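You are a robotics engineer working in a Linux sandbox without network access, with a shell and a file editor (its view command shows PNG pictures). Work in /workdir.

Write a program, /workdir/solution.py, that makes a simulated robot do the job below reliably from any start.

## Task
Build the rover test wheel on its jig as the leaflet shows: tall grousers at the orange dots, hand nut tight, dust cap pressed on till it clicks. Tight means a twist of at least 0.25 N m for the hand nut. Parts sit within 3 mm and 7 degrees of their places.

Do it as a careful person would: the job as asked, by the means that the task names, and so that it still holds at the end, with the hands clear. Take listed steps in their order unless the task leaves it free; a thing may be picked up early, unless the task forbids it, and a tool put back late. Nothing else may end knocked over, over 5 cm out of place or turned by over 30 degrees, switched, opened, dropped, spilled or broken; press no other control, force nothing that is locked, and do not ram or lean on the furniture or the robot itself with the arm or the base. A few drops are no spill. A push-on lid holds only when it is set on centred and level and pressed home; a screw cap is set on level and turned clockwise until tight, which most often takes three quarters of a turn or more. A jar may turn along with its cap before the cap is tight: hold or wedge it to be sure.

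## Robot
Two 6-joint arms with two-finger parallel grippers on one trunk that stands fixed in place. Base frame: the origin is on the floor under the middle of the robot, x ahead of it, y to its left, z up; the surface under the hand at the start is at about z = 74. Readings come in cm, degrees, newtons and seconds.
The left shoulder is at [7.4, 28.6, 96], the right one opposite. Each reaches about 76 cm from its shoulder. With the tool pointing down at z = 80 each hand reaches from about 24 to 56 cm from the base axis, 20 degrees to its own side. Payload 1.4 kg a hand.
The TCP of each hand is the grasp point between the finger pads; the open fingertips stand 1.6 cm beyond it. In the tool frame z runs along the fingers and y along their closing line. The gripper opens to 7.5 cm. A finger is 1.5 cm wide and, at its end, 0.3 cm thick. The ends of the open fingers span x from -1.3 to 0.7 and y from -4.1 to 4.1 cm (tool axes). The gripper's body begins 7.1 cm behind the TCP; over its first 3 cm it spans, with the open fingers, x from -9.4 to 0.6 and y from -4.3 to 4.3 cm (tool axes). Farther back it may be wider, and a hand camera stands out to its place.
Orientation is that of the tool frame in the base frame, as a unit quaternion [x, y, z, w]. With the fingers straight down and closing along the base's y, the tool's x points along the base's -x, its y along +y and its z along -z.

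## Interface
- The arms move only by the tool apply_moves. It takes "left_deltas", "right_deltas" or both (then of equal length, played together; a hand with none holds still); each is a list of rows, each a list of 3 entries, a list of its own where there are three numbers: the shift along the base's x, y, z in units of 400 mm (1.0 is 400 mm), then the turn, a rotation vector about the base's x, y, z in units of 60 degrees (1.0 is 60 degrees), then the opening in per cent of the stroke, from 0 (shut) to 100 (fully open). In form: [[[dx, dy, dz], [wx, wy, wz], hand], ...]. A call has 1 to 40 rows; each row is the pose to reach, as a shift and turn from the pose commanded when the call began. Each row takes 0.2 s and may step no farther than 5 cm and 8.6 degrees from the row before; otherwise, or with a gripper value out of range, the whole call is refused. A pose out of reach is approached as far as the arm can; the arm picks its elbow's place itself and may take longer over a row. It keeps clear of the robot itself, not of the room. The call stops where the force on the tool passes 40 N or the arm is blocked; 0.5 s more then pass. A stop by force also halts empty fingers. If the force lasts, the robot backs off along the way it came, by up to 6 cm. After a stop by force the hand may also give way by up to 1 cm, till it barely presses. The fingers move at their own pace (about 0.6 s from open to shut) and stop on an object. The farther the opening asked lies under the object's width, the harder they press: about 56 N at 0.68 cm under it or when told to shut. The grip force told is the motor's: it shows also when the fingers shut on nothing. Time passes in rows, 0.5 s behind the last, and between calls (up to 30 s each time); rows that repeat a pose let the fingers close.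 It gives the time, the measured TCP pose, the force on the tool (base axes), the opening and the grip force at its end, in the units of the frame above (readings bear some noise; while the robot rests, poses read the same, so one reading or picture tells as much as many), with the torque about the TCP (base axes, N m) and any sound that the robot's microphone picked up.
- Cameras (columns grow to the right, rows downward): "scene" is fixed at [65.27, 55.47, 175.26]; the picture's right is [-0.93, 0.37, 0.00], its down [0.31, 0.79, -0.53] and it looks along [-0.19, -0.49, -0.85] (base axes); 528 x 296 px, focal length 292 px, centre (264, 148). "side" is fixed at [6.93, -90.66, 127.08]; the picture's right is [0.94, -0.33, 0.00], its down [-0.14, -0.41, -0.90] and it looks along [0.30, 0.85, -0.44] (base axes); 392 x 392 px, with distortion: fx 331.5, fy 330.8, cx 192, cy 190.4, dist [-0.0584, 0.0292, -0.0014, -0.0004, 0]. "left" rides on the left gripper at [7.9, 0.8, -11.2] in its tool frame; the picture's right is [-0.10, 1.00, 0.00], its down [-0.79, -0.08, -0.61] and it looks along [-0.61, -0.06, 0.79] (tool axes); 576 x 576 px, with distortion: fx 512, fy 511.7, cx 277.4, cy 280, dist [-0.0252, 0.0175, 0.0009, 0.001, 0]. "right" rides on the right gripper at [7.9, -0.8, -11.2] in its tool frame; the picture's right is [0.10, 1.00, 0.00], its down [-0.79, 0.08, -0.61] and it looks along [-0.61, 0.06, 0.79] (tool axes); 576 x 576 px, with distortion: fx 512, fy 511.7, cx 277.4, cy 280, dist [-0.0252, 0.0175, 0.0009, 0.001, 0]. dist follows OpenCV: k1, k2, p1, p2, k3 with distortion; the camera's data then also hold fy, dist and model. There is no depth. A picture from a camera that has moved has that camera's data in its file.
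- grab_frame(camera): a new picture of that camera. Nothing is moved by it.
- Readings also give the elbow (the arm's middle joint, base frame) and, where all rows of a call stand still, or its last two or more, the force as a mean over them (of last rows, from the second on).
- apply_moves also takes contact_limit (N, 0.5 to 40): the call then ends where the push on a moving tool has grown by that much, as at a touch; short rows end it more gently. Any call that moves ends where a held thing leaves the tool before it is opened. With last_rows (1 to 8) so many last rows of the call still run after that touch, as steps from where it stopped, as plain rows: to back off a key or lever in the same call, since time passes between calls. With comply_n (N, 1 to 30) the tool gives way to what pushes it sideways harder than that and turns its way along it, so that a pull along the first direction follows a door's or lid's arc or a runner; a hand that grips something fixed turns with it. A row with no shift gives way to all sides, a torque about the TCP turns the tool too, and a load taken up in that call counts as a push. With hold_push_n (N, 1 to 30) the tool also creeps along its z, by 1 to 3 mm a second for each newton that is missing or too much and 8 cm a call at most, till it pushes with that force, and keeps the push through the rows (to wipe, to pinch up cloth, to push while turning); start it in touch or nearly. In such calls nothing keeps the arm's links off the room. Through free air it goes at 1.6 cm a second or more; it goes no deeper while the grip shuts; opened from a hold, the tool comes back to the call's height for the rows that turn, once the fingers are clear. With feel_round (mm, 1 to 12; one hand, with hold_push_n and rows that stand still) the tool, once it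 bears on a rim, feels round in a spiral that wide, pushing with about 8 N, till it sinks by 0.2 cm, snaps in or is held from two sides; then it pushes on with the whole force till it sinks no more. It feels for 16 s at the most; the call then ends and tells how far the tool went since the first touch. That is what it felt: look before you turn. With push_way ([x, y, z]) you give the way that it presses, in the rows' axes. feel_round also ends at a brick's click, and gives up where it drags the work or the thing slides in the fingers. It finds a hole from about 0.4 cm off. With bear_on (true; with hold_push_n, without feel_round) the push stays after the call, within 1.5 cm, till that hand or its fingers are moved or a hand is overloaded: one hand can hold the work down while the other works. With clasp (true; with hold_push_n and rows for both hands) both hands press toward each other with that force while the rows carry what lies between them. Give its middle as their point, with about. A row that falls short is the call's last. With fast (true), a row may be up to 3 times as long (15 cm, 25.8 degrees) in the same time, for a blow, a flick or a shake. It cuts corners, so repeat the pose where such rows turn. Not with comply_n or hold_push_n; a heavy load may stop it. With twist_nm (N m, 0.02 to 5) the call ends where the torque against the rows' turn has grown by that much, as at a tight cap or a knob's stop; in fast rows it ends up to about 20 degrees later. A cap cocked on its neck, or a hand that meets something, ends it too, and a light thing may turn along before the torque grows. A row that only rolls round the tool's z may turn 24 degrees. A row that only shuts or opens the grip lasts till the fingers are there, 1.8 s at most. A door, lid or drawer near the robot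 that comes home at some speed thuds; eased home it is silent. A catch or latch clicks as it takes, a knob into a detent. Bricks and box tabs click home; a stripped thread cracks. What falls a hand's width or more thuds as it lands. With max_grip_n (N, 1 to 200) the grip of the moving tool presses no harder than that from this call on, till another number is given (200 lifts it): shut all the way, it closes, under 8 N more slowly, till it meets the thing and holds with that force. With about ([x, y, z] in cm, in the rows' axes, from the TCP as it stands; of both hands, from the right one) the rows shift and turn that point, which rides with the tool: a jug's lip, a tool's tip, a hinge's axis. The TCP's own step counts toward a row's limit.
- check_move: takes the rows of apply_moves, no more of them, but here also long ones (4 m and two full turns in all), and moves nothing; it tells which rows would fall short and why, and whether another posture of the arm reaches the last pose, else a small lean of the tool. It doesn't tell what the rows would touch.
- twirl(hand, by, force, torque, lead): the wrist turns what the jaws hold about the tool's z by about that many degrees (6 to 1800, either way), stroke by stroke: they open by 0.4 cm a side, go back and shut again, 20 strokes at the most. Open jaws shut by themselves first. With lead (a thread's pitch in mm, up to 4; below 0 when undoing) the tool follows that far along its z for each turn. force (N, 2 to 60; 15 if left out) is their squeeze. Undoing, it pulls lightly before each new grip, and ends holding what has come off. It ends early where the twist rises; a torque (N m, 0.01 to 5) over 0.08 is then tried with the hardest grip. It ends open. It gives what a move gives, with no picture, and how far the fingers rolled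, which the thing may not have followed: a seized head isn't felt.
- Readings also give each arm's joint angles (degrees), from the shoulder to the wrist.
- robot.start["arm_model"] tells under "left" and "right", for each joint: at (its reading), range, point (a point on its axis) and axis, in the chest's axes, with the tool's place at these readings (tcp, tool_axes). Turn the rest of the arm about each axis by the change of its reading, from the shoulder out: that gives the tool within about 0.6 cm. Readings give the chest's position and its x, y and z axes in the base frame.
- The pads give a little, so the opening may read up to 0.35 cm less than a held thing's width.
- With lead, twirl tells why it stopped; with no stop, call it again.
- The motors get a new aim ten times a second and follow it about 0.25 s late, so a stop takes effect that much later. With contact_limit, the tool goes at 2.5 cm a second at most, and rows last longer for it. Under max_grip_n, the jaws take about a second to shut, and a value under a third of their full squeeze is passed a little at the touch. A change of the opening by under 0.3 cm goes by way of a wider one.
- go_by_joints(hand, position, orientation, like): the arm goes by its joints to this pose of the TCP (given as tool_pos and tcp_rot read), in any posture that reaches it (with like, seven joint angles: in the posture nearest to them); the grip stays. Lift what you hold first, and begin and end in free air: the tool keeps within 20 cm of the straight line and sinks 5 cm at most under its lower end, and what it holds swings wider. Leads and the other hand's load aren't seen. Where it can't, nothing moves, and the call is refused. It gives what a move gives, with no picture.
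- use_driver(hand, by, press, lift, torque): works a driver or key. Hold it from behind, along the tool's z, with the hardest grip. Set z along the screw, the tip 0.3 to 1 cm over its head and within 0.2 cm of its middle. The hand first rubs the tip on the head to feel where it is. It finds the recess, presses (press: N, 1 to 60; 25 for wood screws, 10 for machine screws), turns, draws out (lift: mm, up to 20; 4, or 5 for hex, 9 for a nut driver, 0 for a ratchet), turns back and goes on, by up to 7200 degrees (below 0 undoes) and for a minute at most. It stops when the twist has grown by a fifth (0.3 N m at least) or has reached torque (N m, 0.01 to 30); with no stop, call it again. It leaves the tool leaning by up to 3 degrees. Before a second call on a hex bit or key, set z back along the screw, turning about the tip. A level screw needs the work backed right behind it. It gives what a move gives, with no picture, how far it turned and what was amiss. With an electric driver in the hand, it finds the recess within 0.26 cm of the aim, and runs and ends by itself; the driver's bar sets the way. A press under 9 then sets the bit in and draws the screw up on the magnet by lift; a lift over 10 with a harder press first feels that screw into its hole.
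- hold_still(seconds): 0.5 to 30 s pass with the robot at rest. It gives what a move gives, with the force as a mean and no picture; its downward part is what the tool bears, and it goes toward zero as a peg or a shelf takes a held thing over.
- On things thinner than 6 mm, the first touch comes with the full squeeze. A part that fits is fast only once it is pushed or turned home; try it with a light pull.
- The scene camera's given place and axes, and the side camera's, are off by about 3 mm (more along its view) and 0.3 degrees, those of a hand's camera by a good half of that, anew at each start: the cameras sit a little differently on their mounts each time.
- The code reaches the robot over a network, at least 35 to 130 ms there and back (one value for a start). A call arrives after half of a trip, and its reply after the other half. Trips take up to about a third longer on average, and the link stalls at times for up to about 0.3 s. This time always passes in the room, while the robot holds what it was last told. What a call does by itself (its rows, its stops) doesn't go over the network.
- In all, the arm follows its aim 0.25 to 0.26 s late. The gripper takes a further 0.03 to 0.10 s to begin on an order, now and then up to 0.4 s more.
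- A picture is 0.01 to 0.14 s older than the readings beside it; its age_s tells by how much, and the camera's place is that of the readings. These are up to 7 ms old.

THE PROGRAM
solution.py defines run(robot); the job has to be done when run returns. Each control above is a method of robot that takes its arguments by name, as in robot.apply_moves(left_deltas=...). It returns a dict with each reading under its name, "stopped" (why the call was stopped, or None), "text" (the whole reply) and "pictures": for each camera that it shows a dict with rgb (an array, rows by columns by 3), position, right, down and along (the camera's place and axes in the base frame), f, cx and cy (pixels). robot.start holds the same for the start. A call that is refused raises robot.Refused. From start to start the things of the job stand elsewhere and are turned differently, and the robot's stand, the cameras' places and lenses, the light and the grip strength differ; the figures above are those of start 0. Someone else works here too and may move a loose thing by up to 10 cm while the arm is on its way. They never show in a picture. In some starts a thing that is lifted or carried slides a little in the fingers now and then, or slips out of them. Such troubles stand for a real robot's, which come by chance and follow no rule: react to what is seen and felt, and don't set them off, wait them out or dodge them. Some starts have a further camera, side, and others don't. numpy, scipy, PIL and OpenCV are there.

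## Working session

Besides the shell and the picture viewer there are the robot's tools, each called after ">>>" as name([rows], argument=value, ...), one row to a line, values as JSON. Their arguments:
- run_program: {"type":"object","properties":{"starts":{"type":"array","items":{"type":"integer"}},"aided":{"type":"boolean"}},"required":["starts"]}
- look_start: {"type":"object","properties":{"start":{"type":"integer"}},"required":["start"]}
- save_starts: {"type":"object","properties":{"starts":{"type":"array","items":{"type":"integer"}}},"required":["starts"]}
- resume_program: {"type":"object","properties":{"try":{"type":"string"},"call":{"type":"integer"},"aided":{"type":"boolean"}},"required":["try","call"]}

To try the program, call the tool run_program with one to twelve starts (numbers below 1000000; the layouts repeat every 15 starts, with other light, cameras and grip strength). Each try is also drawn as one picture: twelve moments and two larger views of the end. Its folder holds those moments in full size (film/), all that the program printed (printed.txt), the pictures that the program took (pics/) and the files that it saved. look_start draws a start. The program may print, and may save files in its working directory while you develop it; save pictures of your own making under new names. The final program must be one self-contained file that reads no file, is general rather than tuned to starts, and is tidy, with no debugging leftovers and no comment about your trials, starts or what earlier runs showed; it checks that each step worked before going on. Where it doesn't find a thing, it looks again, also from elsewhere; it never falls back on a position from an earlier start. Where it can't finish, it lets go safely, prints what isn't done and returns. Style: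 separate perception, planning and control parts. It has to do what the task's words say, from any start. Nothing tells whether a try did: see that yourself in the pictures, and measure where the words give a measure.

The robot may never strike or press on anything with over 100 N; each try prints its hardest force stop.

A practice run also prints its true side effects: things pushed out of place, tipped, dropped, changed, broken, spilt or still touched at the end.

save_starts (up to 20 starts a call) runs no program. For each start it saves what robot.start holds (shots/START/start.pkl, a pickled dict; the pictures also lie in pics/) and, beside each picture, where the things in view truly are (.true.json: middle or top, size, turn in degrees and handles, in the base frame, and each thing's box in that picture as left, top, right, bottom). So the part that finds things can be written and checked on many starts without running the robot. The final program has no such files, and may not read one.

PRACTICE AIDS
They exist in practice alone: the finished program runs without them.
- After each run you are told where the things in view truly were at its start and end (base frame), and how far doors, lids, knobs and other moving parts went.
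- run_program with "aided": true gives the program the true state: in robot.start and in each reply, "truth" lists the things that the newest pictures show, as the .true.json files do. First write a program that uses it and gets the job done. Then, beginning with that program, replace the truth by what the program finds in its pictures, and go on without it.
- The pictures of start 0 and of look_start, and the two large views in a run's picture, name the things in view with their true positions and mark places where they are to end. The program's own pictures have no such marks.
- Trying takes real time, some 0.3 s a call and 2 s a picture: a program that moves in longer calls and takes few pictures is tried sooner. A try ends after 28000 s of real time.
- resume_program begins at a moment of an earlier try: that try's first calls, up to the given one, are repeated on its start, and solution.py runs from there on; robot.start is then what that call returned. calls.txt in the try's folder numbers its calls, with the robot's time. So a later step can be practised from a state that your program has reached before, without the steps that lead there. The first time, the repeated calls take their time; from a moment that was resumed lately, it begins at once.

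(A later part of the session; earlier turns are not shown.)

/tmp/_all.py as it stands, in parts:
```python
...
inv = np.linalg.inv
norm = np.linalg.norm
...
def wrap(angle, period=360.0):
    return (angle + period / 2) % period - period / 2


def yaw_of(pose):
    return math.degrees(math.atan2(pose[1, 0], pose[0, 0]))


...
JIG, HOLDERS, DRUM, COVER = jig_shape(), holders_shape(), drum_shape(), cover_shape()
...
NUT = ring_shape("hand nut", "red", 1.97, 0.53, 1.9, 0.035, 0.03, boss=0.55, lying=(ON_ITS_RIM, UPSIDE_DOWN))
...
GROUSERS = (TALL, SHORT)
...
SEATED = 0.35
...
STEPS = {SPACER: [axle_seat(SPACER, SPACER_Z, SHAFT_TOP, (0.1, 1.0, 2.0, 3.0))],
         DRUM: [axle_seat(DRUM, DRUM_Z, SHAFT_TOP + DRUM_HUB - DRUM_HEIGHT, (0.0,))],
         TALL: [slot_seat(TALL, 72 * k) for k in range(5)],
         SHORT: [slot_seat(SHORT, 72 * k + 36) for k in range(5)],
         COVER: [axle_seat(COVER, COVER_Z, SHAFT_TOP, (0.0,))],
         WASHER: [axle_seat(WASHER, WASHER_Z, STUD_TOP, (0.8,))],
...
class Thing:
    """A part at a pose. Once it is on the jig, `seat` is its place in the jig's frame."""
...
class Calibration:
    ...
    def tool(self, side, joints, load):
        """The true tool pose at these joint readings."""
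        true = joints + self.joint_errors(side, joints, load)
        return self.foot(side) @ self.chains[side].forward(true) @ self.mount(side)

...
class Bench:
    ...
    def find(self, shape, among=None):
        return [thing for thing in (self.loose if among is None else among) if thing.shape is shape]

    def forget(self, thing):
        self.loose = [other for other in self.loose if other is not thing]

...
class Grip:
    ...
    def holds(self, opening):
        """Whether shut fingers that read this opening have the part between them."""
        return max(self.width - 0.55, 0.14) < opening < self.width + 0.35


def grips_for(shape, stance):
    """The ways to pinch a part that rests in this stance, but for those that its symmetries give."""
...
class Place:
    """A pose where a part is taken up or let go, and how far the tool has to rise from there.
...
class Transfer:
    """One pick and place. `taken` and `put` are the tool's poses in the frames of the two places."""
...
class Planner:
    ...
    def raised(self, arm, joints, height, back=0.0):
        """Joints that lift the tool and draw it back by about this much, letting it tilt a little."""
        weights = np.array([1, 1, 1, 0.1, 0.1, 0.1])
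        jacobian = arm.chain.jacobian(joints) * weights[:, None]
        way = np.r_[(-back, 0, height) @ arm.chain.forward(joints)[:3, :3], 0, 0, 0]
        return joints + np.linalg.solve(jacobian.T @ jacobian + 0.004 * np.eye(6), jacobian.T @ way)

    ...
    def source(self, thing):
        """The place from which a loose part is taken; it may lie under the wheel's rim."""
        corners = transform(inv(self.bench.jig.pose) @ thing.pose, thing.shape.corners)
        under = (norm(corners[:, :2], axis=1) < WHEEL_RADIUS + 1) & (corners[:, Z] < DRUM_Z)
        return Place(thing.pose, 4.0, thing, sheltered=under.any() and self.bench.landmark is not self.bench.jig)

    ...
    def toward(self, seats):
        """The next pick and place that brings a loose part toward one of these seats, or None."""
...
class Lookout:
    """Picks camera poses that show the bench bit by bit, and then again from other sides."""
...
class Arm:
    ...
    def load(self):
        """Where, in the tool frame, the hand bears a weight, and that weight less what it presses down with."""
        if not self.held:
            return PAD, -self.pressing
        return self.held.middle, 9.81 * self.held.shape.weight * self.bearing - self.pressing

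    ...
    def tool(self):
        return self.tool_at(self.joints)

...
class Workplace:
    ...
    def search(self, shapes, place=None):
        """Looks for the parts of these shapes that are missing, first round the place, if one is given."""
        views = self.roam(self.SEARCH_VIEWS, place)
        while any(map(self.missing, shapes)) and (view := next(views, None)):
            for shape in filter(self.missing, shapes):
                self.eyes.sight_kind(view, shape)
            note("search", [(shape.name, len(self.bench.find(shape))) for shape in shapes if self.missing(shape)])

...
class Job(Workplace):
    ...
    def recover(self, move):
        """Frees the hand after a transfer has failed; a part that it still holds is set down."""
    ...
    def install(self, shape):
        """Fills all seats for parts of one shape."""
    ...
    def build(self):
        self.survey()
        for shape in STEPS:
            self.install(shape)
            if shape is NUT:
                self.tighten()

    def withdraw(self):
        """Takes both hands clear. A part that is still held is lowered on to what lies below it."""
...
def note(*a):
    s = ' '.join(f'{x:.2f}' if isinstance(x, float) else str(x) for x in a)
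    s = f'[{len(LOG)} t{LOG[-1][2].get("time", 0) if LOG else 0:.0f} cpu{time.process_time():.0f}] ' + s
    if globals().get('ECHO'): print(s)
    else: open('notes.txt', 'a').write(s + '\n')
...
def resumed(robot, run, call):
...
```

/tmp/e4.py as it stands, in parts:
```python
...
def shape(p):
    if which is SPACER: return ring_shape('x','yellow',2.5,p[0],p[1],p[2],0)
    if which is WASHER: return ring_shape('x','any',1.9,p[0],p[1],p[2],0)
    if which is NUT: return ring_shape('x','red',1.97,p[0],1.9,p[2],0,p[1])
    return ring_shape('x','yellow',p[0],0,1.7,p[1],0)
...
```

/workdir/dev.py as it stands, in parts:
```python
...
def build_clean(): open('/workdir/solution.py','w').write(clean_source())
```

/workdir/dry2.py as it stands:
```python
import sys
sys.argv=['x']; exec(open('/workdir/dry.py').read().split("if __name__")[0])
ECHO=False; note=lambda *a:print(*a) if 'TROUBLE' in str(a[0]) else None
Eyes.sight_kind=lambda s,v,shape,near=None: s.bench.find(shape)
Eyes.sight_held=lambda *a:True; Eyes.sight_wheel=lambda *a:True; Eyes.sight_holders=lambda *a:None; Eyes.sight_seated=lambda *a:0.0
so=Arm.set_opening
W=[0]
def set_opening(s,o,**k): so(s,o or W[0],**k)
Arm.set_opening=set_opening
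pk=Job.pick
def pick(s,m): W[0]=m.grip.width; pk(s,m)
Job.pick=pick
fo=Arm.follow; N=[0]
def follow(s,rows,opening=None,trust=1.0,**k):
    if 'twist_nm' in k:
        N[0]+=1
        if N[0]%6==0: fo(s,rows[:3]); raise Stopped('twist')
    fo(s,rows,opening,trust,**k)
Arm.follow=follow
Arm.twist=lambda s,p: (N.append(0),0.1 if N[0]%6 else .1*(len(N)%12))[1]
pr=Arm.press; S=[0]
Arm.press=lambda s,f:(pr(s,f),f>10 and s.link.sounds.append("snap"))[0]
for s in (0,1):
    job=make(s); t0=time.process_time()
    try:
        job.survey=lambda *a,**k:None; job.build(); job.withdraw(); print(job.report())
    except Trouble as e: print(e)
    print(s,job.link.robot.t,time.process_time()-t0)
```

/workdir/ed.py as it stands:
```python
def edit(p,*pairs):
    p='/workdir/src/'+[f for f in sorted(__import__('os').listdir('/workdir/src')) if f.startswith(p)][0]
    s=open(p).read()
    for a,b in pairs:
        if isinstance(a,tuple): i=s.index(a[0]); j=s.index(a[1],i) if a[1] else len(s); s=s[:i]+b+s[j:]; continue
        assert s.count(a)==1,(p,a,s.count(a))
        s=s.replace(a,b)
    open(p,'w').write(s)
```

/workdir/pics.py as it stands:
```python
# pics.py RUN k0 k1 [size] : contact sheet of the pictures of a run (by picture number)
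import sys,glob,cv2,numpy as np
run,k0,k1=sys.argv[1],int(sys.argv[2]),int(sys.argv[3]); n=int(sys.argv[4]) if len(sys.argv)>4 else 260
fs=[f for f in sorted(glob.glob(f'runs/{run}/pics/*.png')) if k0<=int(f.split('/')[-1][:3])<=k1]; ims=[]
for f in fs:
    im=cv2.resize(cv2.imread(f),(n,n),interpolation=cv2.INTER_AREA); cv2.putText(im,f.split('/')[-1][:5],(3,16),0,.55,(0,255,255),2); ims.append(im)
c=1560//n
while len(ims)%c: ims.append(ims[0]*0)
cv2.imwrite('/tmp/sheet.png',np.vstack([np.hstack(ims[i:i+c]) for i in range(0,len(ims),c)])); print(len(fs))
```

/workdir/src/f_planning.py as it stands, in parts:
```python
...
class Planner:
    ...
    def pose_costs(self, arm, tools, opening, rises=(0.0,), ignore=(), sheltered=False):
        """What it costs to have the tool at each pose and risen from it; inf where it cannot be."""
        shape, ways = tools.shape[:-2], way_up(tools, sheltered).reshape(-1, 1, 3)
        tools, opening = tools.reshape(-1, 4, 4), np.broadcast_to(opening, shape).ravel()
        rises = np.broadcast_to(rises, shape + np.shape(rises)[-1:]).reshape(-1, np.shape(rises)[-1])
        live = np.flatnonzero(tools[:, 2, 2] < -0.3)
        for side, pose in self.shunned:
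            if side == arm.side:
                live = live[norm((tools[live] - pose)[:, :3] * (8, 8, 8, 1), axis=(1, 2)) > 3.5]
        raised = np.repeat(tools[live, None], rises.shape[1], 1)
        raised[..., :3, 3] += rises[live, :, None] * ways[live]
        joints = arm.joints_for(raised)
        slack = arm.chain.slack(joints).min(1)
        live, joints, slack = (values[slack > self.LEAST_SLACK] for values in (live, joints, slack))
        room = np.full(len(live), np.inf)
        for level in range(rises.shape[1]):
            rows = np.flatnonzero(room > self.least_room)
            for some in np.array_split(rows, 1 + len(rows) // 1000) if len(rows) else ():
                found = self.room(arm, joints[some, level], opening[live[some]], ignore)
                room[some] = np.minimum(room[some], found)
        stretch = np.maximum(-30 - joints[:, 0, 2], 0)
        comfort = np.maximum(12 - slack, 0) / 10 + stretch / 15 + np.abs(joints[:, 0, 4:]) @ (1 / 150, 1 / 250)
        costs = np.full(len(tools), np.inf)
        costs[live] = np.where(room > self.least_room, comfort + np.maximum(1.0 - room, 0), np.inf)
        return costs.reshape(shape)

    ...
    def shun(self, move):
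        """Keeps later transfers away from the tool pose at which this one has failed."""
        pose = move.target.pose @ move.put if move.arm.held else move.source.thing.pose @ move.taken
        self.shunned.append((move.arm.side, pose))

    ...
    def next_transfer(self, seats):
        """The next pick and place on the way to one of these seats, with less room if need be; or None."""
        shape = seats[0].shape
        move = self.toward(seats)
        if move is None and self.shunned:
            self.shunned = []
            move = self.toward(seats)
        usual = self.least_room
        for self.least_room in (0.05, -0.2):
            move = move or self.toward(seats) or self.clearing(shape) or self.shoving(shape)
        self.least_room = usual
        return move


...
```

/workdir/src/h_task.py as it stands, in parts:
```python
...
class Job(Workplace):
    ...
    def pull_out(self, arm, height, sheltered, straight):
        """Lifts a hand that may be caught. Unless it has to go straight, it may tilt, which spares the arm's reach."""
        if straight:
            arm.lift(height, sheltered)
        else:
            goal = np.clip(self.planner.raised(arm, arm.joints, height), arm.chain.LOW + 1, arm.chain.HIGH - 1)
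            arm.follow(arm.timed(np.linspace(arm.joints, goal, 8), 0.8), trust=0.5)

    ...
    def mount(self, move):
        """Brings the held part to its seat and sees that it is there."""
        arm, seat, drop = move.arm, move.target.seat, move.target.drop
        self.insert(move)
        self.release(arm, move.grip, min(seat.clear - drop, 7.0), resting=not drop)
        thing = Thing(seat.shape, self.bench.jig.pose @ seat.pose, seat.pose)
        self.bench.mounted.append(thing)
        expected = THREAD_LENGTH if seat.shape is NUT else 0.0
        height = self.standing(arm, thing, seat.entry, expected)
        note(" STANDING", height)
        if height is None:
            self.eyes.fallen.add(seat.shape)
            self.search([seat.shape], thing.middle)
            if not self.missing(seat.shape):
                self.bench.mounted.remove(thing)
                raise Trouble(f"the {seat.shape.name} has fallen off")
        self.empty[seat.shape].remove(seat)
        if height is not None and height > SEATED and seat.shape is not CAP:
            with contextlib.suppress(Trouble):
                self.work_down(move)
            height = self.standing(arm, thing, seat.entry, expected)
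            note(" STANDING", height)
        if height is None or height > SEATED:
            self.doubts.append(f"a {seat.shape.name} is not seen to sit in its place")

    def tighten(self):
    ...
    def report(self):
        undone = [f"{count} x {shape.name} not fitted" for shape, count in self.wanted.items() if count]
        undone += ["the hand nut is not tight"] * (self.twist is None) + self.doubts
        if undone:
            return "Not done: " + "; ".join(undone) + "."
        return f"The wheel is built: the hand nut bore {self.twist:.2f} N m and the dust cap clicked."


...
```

>>> resume_program(try="030_start161", call=99, aided=true)

```text
start 161: the program ran to its end; ended at 276 s after 10 calls; force stops 2, the hardest at 40 N; side effects: wheel drum is still touched; picture: runs/033_start161/film.png
truly, at the start (base frame, cm): hub spacer middle [61.9, 19.0, 75.8], turned -169.0 degrees; wheel drum middle [57.0, 37.7, 78.0], turned -90.0 degrees; tall grouser middle [48.0, 17.3, 77.8], turned -129.0 degrees; short grouser middle [39.9, 0.9, 77.8], turned -142.0 degrees; tall grouser middle [34.6, 19.2, 77.8], turned -30.0 degrees; short grouser middle [37.1, -11.7, 77.8], turned 73.0 degrees; tall grouser middle [40.8, 26.6, 77.8], turned -30.0 degrees; short grouser middle [36.6, -16.9, 77.8], turned 16.0 degrees; tall grouser middle [36.5, 29.4, 77.8], turned -117.0 degrees; short grouser middle [32.6, -23.1, 76.8], turned -164.0 degrees; tall grouser middle [42.2, 45.9, 77.8], turned 90.0 degrees; short grouser middle [32.0, -27.6, 76.8], turned -78.0 degrees; wheel cover middle [56.7, -40.7, 75.8], turned -147.0 degrees; thick washer middle [63.0, -15.3, 76.3], turned -90.0 degrees; hand nut middle [54.5, -15.3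, 75.9], turned 90.0 degrees; dust cap middle [51.5, 21.2, 75.8], turned 90.0 degrees
truly, at the end (base frame, cm): wheel drum middle [54.9, 0.2, 87.7], turned -20.0 degrees; short grouser middle [39.9, 0.9, 77.8], turned -142.0 degrees; tall grouser middle [34.6, 19.2, 77.8], turned -30.0 degrees; short grouser middle [37.1, -11.7, 77.8], turned 73.0 degrees; tall grouser middle [40.8, 26.6, 77.8], turned -30.0 degrees; short grouser middle [36.6, -16.9, 77.8], turned 16.0 degrees; tall grouser middle [36.5, 29.4, 77.8], turned -117.0 degrees; short grouser middle [32.6, -23.1, 76.8], turned -164.0 degrees; tall grouser middle [42.2, 45.9, 77.8], turned 90.0 degrees; short grouser middle [32.0, -27.6, 76.8], turned -78.0 degrees; wheel cover middle [56.7, -40.7, 75.8], turned -147.0 degrees; thick washer middle [63.0, -15.3, 76.3], turned -90.0 degrees; hand nut middle [54.5, -15.3, 75.9], turned 90.0 degrees; wheel jig middle [55.5, 3.2, 81.9], turned -90.0 degrees; wheel kit board middle [51.0, 3.2, 75.2], turned -90.0 degrees; leaflet middle [84.6, -12.2, 87.3], turned -83.0 degrees
still [-44.18  58.38 -59.55  69.97  39.45 -77.94] [51.41, -4.05, 94.62] [2.8, -2.2, -5.2] 
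sh slow [-44.12  58.26 -59.38  70.39  38.21 -77.71] [51.09, -4.13, 94.43] [8.4, -10.2, 2.2] stopped in row 8 (
el+ slow [-44.07  55.59 -53.98  67.82  38.16 -77.73] [50.79, -3.79, 94.27] [3.7, -4.4, -0.8] 
el- slow [-44.08  56.86 -56.76  69.19  37.91 -77.69] [50.91, -4.01, 94.42] [-5.9, 6.1, -5.4] 
sh fast [-44.    55.87 -57.37  70.54  36.32 -77.8 ] [50.46, -4.09, 95.35] [5.9, -5.4, -3.9] 
sh fast back [-44.12  57.24 -57.97  70.76  37.28 -77.88] [50.59, -4.0, 94.47] [6.2, -6.6, -0.6] 
el+ fast [-44.21  55.04 -51.23  67.6   37.42 -77.99] [50.08, -3.58, 93.22] [8.6, -10.5, 0.9] 
el- fast [-44.23  56.07 -58.38  68.33  37.58 -77.99] [51.33, -4.76, 96.18] [-7.5, 8.2, -3.0] 
wrist fast [-44.06  57.79 -55.9   62.08  36.56 -77.67] [52.44, -5.99, 93.93] [11.2, -13.1, -1.9] 
wrist back [-44.33  57.64 -56.82  67.78  35.7  -77.84] [50.78, -5.09, 93.67] [-10.1, 11.3, -8.4]
```

```bash
cd /workdir && cp /tmp/solution_030_clean.py solution.py; python seats.py 030_start150:45.4:-1.8:-39 030_start151:55.4:8.2:105 030_start152:55.5:-6.8:106 030_start153:45.5:-6.8:71 030_start157:50.5:8.2:105 030_start160:50.5:-6.8:178; ls runs/030_start150/pics/*.png | sed 's/.*\///; s/.png//' | sort -n | tail -130 | tr '\n' ' '
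```

```text
018_left 021_left 024_left 028_right 031_right 033_right 036_right 038_right 041_right 045_left 047_left 050_left 052_left 056_left 059_left 063_right 066_right 069_right 074_right 077_right 083_right 087_left 093_left 095_left 105_left 108_left 113_left 116_left 118_left 124_left 127_left 132_left 134_left 139_left 141_left 149_left 151_left 156_left 159_left 163_left 165_left 171_left 177_left 183_left 185_left 187_left 192_left 196_right 201_right 203_right 205_right 215_right 218_left 224_left 226_left 231_left 234_left 239_left 241_left 243_left 251_left 254_right 259_right 261_right 264_right 269_right 272_left 278_left 280_left 282_left 288_left 291_right 297_right 299_right 301_right 306_right 308_right 310_right 316_right 318_right 322_right 324_right 328_right 330_right 335_right 340_right 342_right 347_right 349_right 351_right 358_right 360_right 365_right 367_right 375_right 377_right 382_right 387_right 389_right 395_right 397_right 399_right 401_right 403_right 406_right 408_right 413_right 415_right 424_right 426_right 428_right 433_right 435_right 437_right 440_right 442_right 444_right 449_right 451_right 460_right 462_right 464_right 576_right 615_right 632_right 636_left 641_left 643_left 645_left 652_left 
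```

View /tmp/sheet.png

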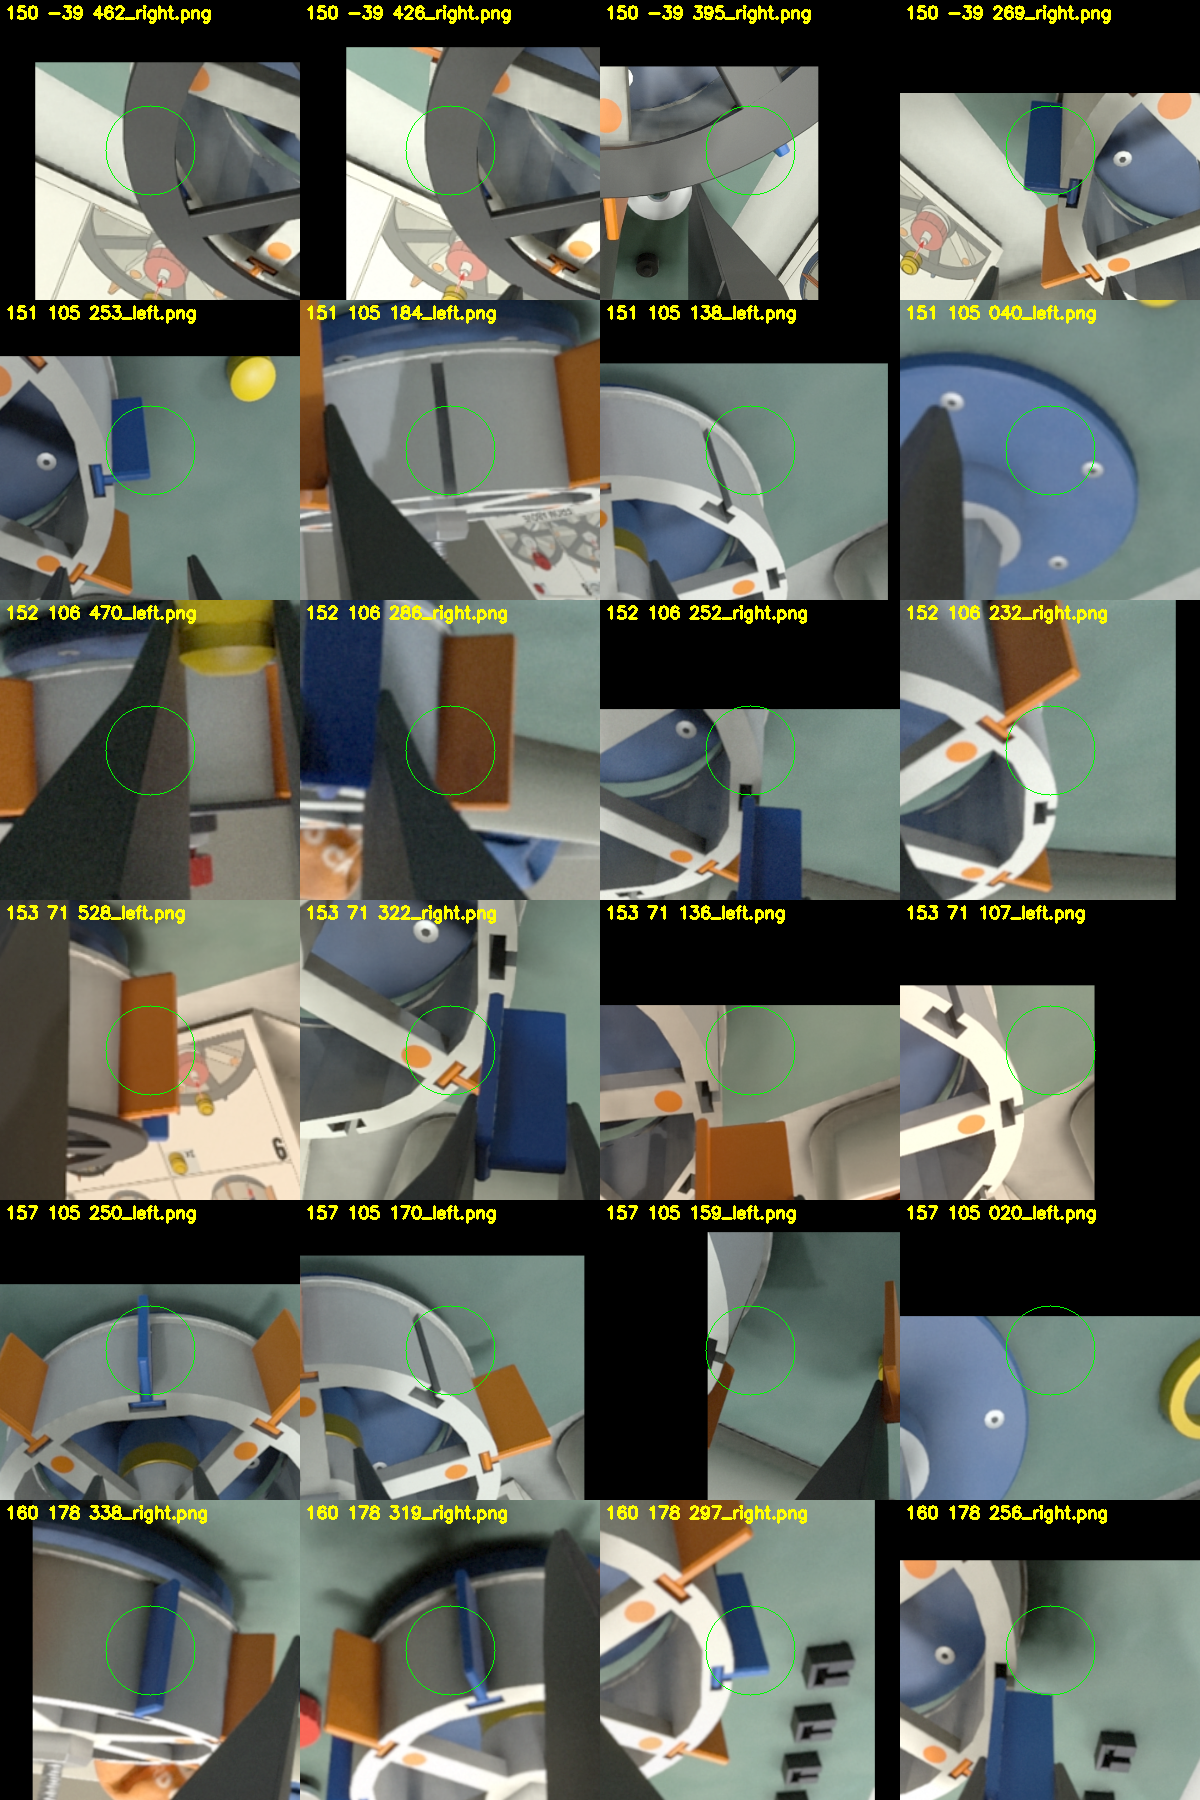

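```bash
cd /workdir && python pics.py 030_start152 252 262 390; cp /tmp/sheet.png /tmp/s1.png; python pics.py 030_start150 387 470 260; python -c "
import cv2,numpy as np
cv2.imwrite('/tmp/sheet.png',np.vstack([cv2.imread('/tmp/s1.png')[:390],cv2.imread('/tmp/sheet.png')]))"; sed -n 298,320p src/e_bench.py
```

```text
2
25
        spread = slack + self.calibration.spread(view, pose, True)
        fit = Fit(view, HOLDERS, pose, spread, self.bench.things + list(held), (16, 11, 7, 5, 3, 2, 2))
        if fit.support > 0.7 and fit.count > 70:
            self.calibration.learn(view, fit, pose, slack, True)
            self.reseat()
        note("  holders", fit.support, fit.count, offset(inv(pose) @ fit.pose))

    def sight_wheel(self, view, held=()):
        """Fits the topmost large part on the jig and learns from it. Gives the part, or None."""
        self.reseat()
        thing = self.bench.landmark
        slack = level_spread(thing.shape, thing.pose, *self.PLAY[thing.shape])
        others = [other for other in self.bench.things if other is not thing] + list(held)
        fit = self.fit(view, thing.shape, thing.pose, slack, others, True)
        least = 20 if fit.support > 0.7 else 60
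        fit = persist(view, fit, slack + 9 * self.calibration.spread(view, thing.pose, True), others, 0.7)
        note("  wheel", fit.support, fit.count, least)
        if fit.support < 0.7 or fit.count < least:
            return None
        self.calibration.learn(view, fit, thing.pose, slack, True)
        self.reseat()
        thing.pose = fit.pose
        return thing
```

View /tmp/sheet.png

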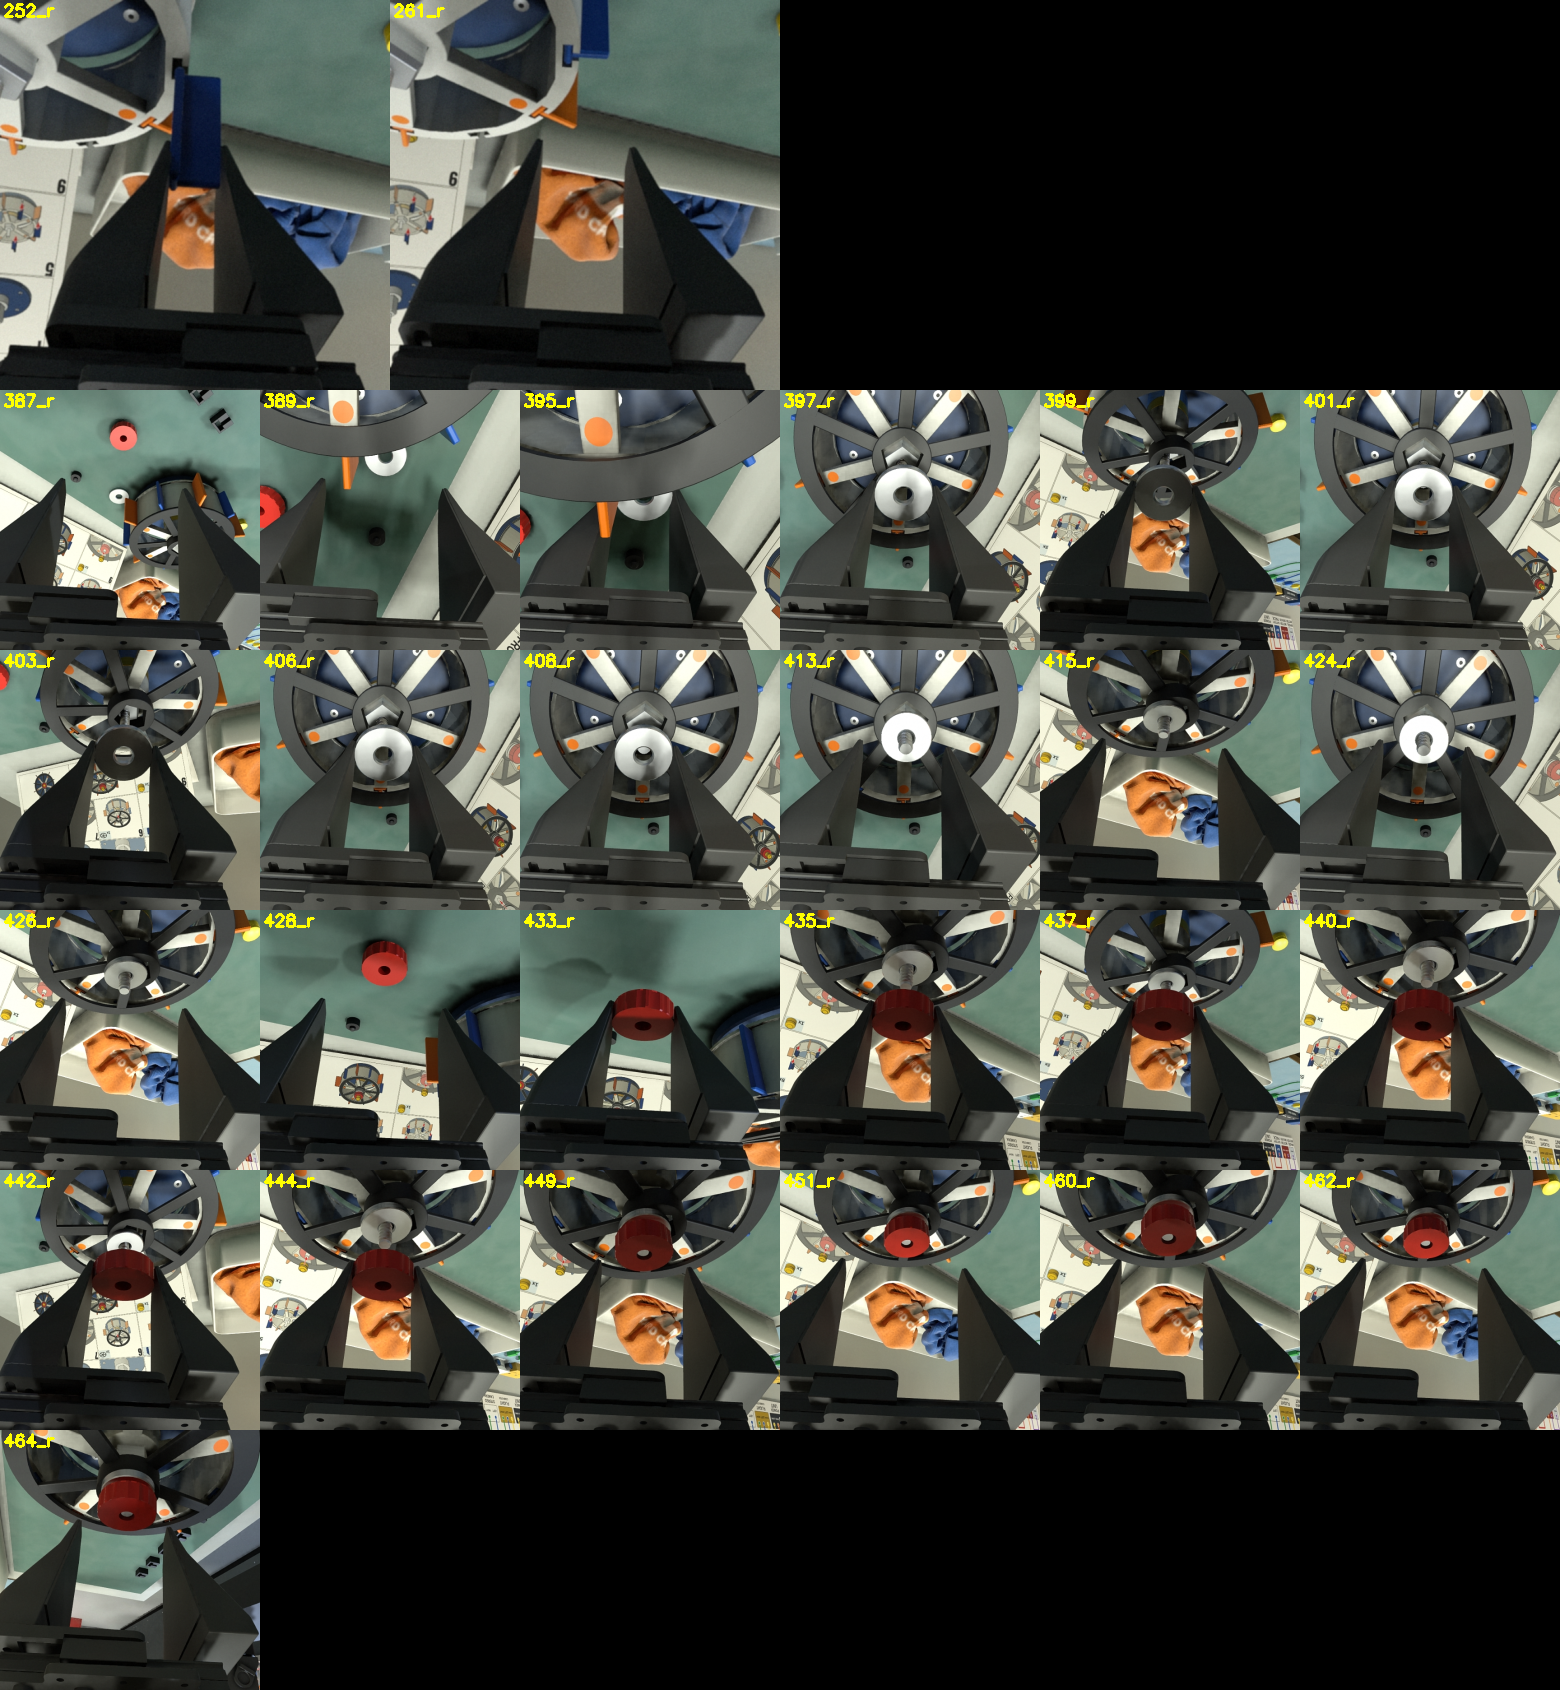

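```bash
cd /workdir; python pics.py 030_start150 340 387 390; cmp solution.py /tmp/solution_030_clean.py && echo clean
```

```text
13
clean
```

View /tmp/sheet.png

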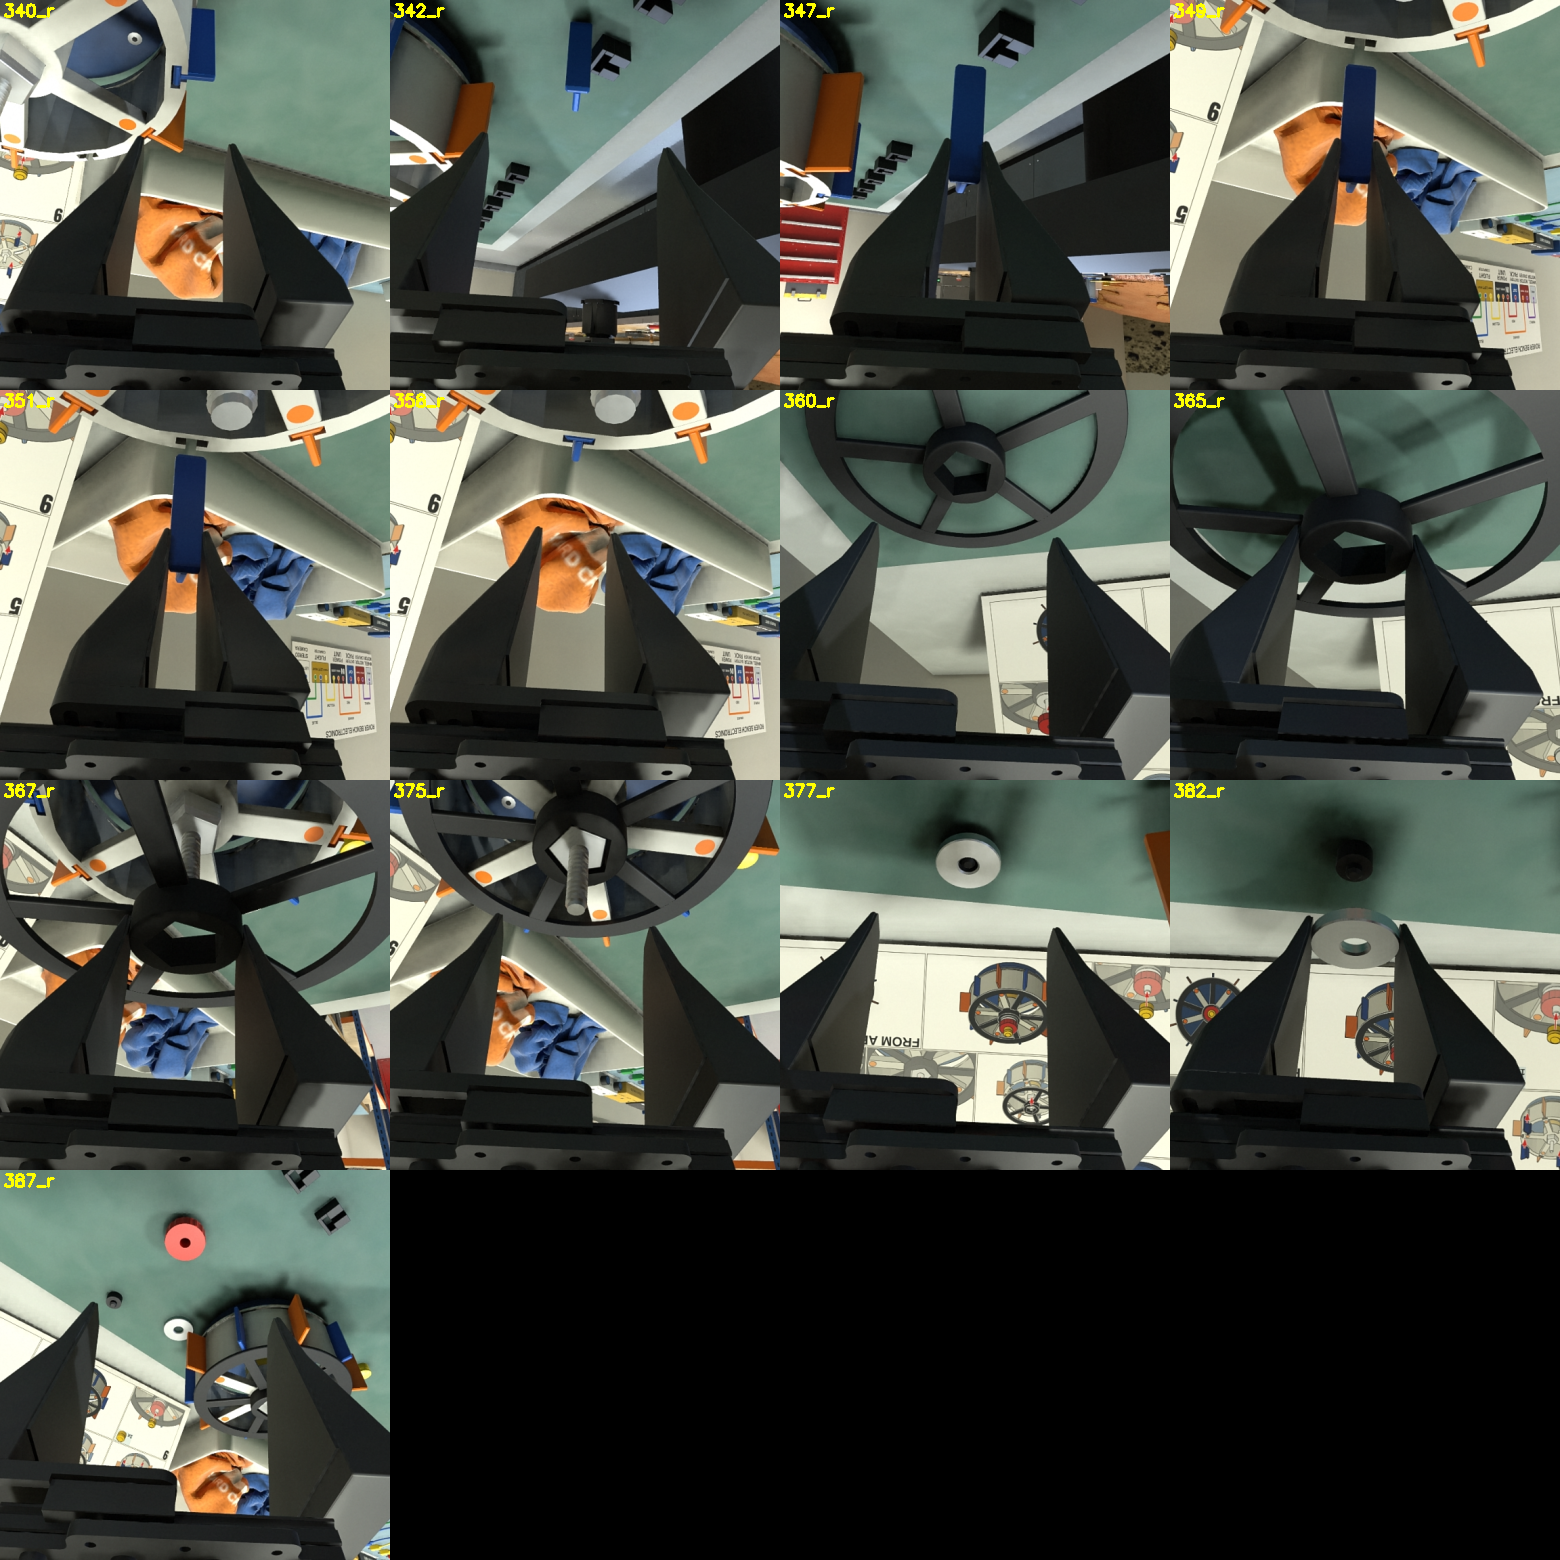

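```bash
cd /workdir && python - <<'E'
from ed import edit
edit('f',('''        for side, pose in self.shunned:
            if side == arm.side:
                live = live[norm((tools[live] - pose)[:, :3] * (8, 8, 8, 1), axis=(1, 2)) > 3.5]
''',''),
('''        costs = np.full(len(tools), np.inf)
        costs[live] = np.where(room > self.least_room, comfort + np.maximum(1.0 - room, 0), np.inf)
''','''        failures = sum(norm((tools[live] - pose)[:, :3] * (8, 8, 8, 1), axis=(1, 2)) < 3.5
                       for side, pose in self.shunned if side == arm.side)
        costs = np.full(len(tools), np.inf)
        costs[live] = np.where(room > self.least_room, comfort + np.maximum(1.0 - room, 0) + failures ** 2, np.inf)
'''),
('''        """Keeps later transfers away from the tool pose at which this one has failed."""
        pose = move.target.pose @ move.put if move.arm.held else move.source.thing.pose @ move.taken
''','''        """Makes the tool pose at which a transfer has failed dearer. One failure may be mere chance."""
        holding = move.arm.held and move.grip.holds(move.arm.opening)
        pose = move.target.pose @ move.put if holding else move.source.thing.pose @ move.taken
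'''),
('''        shape = seats[0].shape
        move = self.toward(seats)
        if move is None and self.shunned:
            self.shunned = []
            move = self.toward(seats)
        usual = self.least_room
''','''        shape, move, usual = seats[0].shape, self.toward(seats), self.least_room
'''))
edit('h',('''        """Lifts a hand that may be caught. Unless it has to go straight, it may tilt, which spares the arm's reach."""
''','''        """Lifts a hand that may be caught: straight, or tilting and drawing in, which spares a stretched arm."""
'''),
('''            goal = np.clip(self.planner.raised(arm, arm.joints, height), arm.chain.LOW + 1, arm.chain.HIGH - 1)
''','''            goal = self.planner.raised(arm, arm.joints, height)
            goal += np.array([0, -0.5, 1, -0.5, 0, 0]) * np.clip(-42 - goal[2], 0, 15)
            goal = np.clip(goal, arm.chain.LOW + 1, arm.chain.HIGH - 1)
'''),
('''            self.doubts.append(f"a {seat.shape.name} is not seen to sit in its place")
''','''            self.doubts.append(seat.shape)
'''),
('''        if height is None or height > SEATED:
            self.doubts.append("the hand nut is tight, but not seen to be down on the washer")
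''','''        if height is not None and abs(height) < SEATED:
            # The nut only comes to this height if all that lies under it on the axle is home.
            self.doubts = [shape for shape in self.doubts if shape in GROUSERS]
        elif NUT not in self.doubts:
            self.doubts.append(NUT)
'''),
('''        undone += ["the hand nut is not tight"] * (self.twist is None) + self.doubts
''','''        undone += ["the hand nut is not tight"] * (self.twist is None)
        undone += [f"a {shape.name} is not seen to sit in its place" for shape in self.doubts]
'''))
E
cat > m_esc.py <<'E'
def main(robot):
    S = pickle.load(open('/workdir/runs/031_start161/snaps.pkl', 'rb')); now = dict(robot.start)
    job = resumed(robot, '031_start161', 78); job.lookout = Lookout(job.planner)
    arm = job.arms[0]; drum = job.bench.find(DRUM)[0]
    for a in job.arms: a.command = a.aim = a.joints
    grip = grips_for(DRUM, 0)[2]; job.bench.forget(drum)
    arm.held, arm.bearing, arm.asked_opening = Thing(DRUM, inv(grip.pose)), True, 0.0
    k = np.argmin([abs(wrap(yaw_of(drum.pose @ s) - 143)) for s in DRUM.symmetries])
    seat = STEPS[DRUM][0]
    move = Transfer(0, arm, grip, Place(drum.pose, 4.0, drum), DRUM.symmetries[k] @ grip.pose, Place(job.bench.jig.pose @ seat.pose, 10, seat=seat), grip.pose)
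    try:
        job.recover(move); note('RECOVERED'); job.eyes.fallen.add(DRUM); job.search([DRUM], arm.tool[:3, 3]); job.install(DRUM)
    except Trouble as t: print(t)
    job.withdraw()
E
python -c "import dev; dev.build()" && timeout 500 python dry2.py; python -c "import dev; dev.build('m_esc.py')"
```

```text
The wheel is built: the hand nut bore 0.60 N m and the dust cap clicked.
0 466.00000000000034 17.465988349
The wheel is built: the hand nut bore 0.60 N m and the dust cap clicked.
1 516.8000000000004 16.862816836999997
```

>>> resume_program(try="030_start161", call=99, aided=true)

```text
start 161: the program ran to its end; ended at 304 s after 25 calls; force stops 2, the hardest at 40 N; side effects: none; picture: runs/034_start161/film.png
truly, at the start (base frame, cm): hub spacer middle [61.9, 19.0, 75.8], turned -169.0 degrees; wheel drum middle [57.0, 37.7, 78.0], turned -90.0 degrees; tall grouser middle [48.0, 17.3, 77.8], turned -129.0 degrees; short grouser middle [39.9, 0.9, 77.8], turned -142.0 degrees; tall grouser middle [34.6, 19.2, 77.8], turned -30.0 degrees; short grouser middle [37.1, -11.7, 77.8], turned 73.0 degrees; tall grouser middle [40.8, 26.6, 77.8], turned -30.0 degrees; short grouser middle [36.6, -16.9, 77.8], turned 16.0 degrees; tall grouser middle [36.5, 29.4, 77.8], turned -117.0 degrees; short grouser middle [32.6, -23.1, 76.8], turned -164.0 degrees; tall grouser middle [42.2, 45.9, 77.8], turned 90.0 degrees; short grouser middle [32.0, -27.6, 76.8], turned -78.0 degrees; wheel cover middle [56.7, -40.7, 75.8], turned -147.0 degrees; thick washer middle [63.0, -15.3, 76.3], turned -90.0 degrees; hand nut middle [54.5, -15.3, 75.9], turned 90.0 degrees; dust cap middle [51.5, 21.2, 75.8], turned 90.0 degrees
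truly, at the end (base frame, cm): hub spacer middle [55.5, 3.3, 79.8], turned 178.0 degrees; wheel drum middle [55.5, 3.2, 80.6], turned -162.0 degrees; tall grouser middle [48.0, 17.3, 77.8], turned -129.0 degrees; short grouser middle [39.9, 0.9, 77.8], turned -142.0 degrees; tall grouser middle [34.6, 19.2, 77.8], turned -30.0 degrees; short grouser middle [37.1, -11.7, 77.8], turned 73.0 degrees; tall grouser middle [40.8, 26.6, 77.8], turned -30.0 degrees; short grouser middle [36.6, -16.9, 77.8], turned 16.0 degrees; tall grouser middle [36.5, 29.4, 77.8], turned -117.0 degrees; short grouser middle [32.6, -23.1, 76.8], turned -164.0 degrees; tall grouser middle [42.2, 45.9, 77.8], turned 90.0 degrees; short grouser middle [32.0, -27.6, 76.8], turned -78.0 degrees; wheel cover middle [56.7, -40.7, 75.8], turned -147.0 degrees; thick washer middle [63.0, -15.3, 76.3], turned -90.0 degrees; hand nut middle [54.5, -15.3, 75.9], turned 90.0 degrees
```

```bash
cd /workdir && grep -v "surprise\|  jig\|holders" runs/034_start161/notes.txt | cut -c1-200; python -c "import dev; dev.build_clean()"; python -m py_compile solution.py; awk 'length>120' solution.py | wc -l; grep -n "globals(\|note(\|truly(" solution.py; rm -rf /tmp/src_035; cp -r src /tmp/src_035; cp solution.py /tmp/solution_035_clean.py; diff /tmp/solution_030_clean.py solution.py; python -m pyflakes solution.py 2>&1 | head
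```

```text
[1 t256 cpu1] STOP stopped in row 1 (left hand): the force on the tool passed its limit at 40 N (the readings are from after the stop); the commanded pose is now the measured one []
[1 t256 cpu1] TROUBLE the left arm was stopped: stopped in row 1 (left hand): the force on the tool passed its limit at 40 N (the readings are from after the stop); the commanded pose is now the measu
[4 t264 cpu3]   held 0.74 288.00 [-0.04  0.02  0.01  0.19 -0.06 -0.01]
[5 t268 cpu3]  set down [-0.1   0.06  0.11  0.1   0.51 -0.05]
[8 t272 cpu3] RECOVERED
[8 t272 cpu3] snap 8
[10 t276 cpu4] pick left wheel drum [57.16 38.04 77.91] change [ 0.13 -0.1  -0.08  0.   -0.1   0.19] cost 0.27 seat
[13 t283 cpu4]  miss [ 0.07 -0.16 -0.06] width 1.39 1.40
[15 t284 cpu4]   held 0.92 306.00 [-0.01 -0.01  0.01 -0.25 -0.09 -0.18]
[17 t289 cpu5]   held 0.85 283.00 [-0.   -0.   -0.    0.02 -0.    0.04]
[17 t289 cpu5]   wheel 0.00 0.00 60
[17 t289 cpu5]   TRUE-mine [ 0.09  0.08 -0.15] z 93.00 tilt 1 cam [-0.85  0.03 -0.52]
[17 t289 cpu5]   err [-0.09 -0.1   0.65 -0.49  0.15  0.16]
[18 t292 cpu5]  lower 5.16 [ 0.03 -0.04 -0.01 -0.32 -0.15 -0.09]
[19 t293 cpu5]  lower 3.16 [-0.03 -0.06  0.17 -0.08  0.31 -0.03]
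[20 t295 cpu5]  lower -0.40 [-0.07 -0.04  0.39  0.01  0.34 -0.15]
[24 t299 cpu5]   wheel 0.88 321.00 20
[24 t299 cpu6]   seated wheel drum (0.88, 320.0, array([-0.,  0., -0.,  0.,  0., -0.]))
[24 t299 cpu6]  STANDING -0.00
0
1644,1646d1643
<         for side, pose in self.shunned:
<             if side == arm.side:
<                 live = live[norm((tools[live] - pose)[:, :3] * (8, 8, 8, 1), axis=(1, 2)) > 3.5]
1659a1657,1658
>         failures = sum(norm((tools[live] - pose)[:, :3] * (8, 8, 8, 1), axis=(1, 2)) < 3.5
>                        for side, pose in self.shunned if side == arm.side)
1661c1660
<         costs[live] = np.where(room > self.least_room, comfort + np.maximum(1.0 - room, 0), np.inf)
---
>         costs[live] = np.where(room > self.least_room, comfort + np.maximum(1.0 - room, 0) + failures ** 2, np.inf)
1949,1950c1948,1950
<         """Keeps later transfers away from the tool pose at which this one has failed."""
<         pose = move.target.pose @ move.put if move.arm.held else move.source.thing.pose @ move.taken
---
>         """Makes the tool pose at which a transfer has failed dearer. One failure may be mere chance."""
>         holding = move.arm.held and move.grip.holds(move.arm.opening)
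>         pose = move.target.pose @ move.put if holding else move.source.thing.pose @ move.taken
1977,1982c1977
<         shape = seats[0].shape
<         move = self.toward(seats)
<         if move is None and self.shunned:
<             self.shunned = []
<             move = self.toward(seats)
<         usual = self.least_room
---
>         shape, move, usual = seats[0].shape, self.toward(seats), self.least_room
2619c2614
<         """Lifts a hand that may be caught. Unless it has to go straight, it may tilt, which spares the arm's reach."""
---
>         """Lifts a hand that may be caught: straight, or tilting and drawing in, which spares a stretched arm."""
2623c2618,2620
<             goal = np.clip(self.planner.raised(arm, arm.joints, height), arm.chain.LOW + 1, arm.chain.HIGH - 1)
---
>             goal = self.planner.raised(arm, arm.joints, height)
>             goal += np.array([0, -0.5, 1, -0.5, 0, 0]) * np.clip(-42 - goal[2], 0, 15)
>             goal = np.clip(goal, arm.chain.LOW + 1, arm.chain.HIGH - 1)
2774c2771
<             self.doubts.append(f"a {seat.shape.name} is not seen to sit in its place")
---
>             self.doubts.append(seat.shape)
2781,2782c2778,2782
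<         if height is None or height > SEATED:
<             self.doubts.append("the hand nut is tight, but not seen to be down on the washer")
---
>         if height is not None and abs(height) < SEATED:
>             # The nut only comes to this height if all that lies under it on the axle is home.
>             self.doubts = [shape for shape in self.doubts if shape in GROUSERS]
>         elif NUT not in self.doubts:
>             self.doubts.append(NUT)
2854c2854,2855
<         undone += ["the hand nut is not tight"] * (self.twist is None) + self.doubts
---
>         undone += ["the hand nut is not tight"] * (self.twist is None)
>         undone += [f"a {shape.name} is not seen to sit in its place" for shape in self.doubts]
python3.13: No module named pyflakes
```

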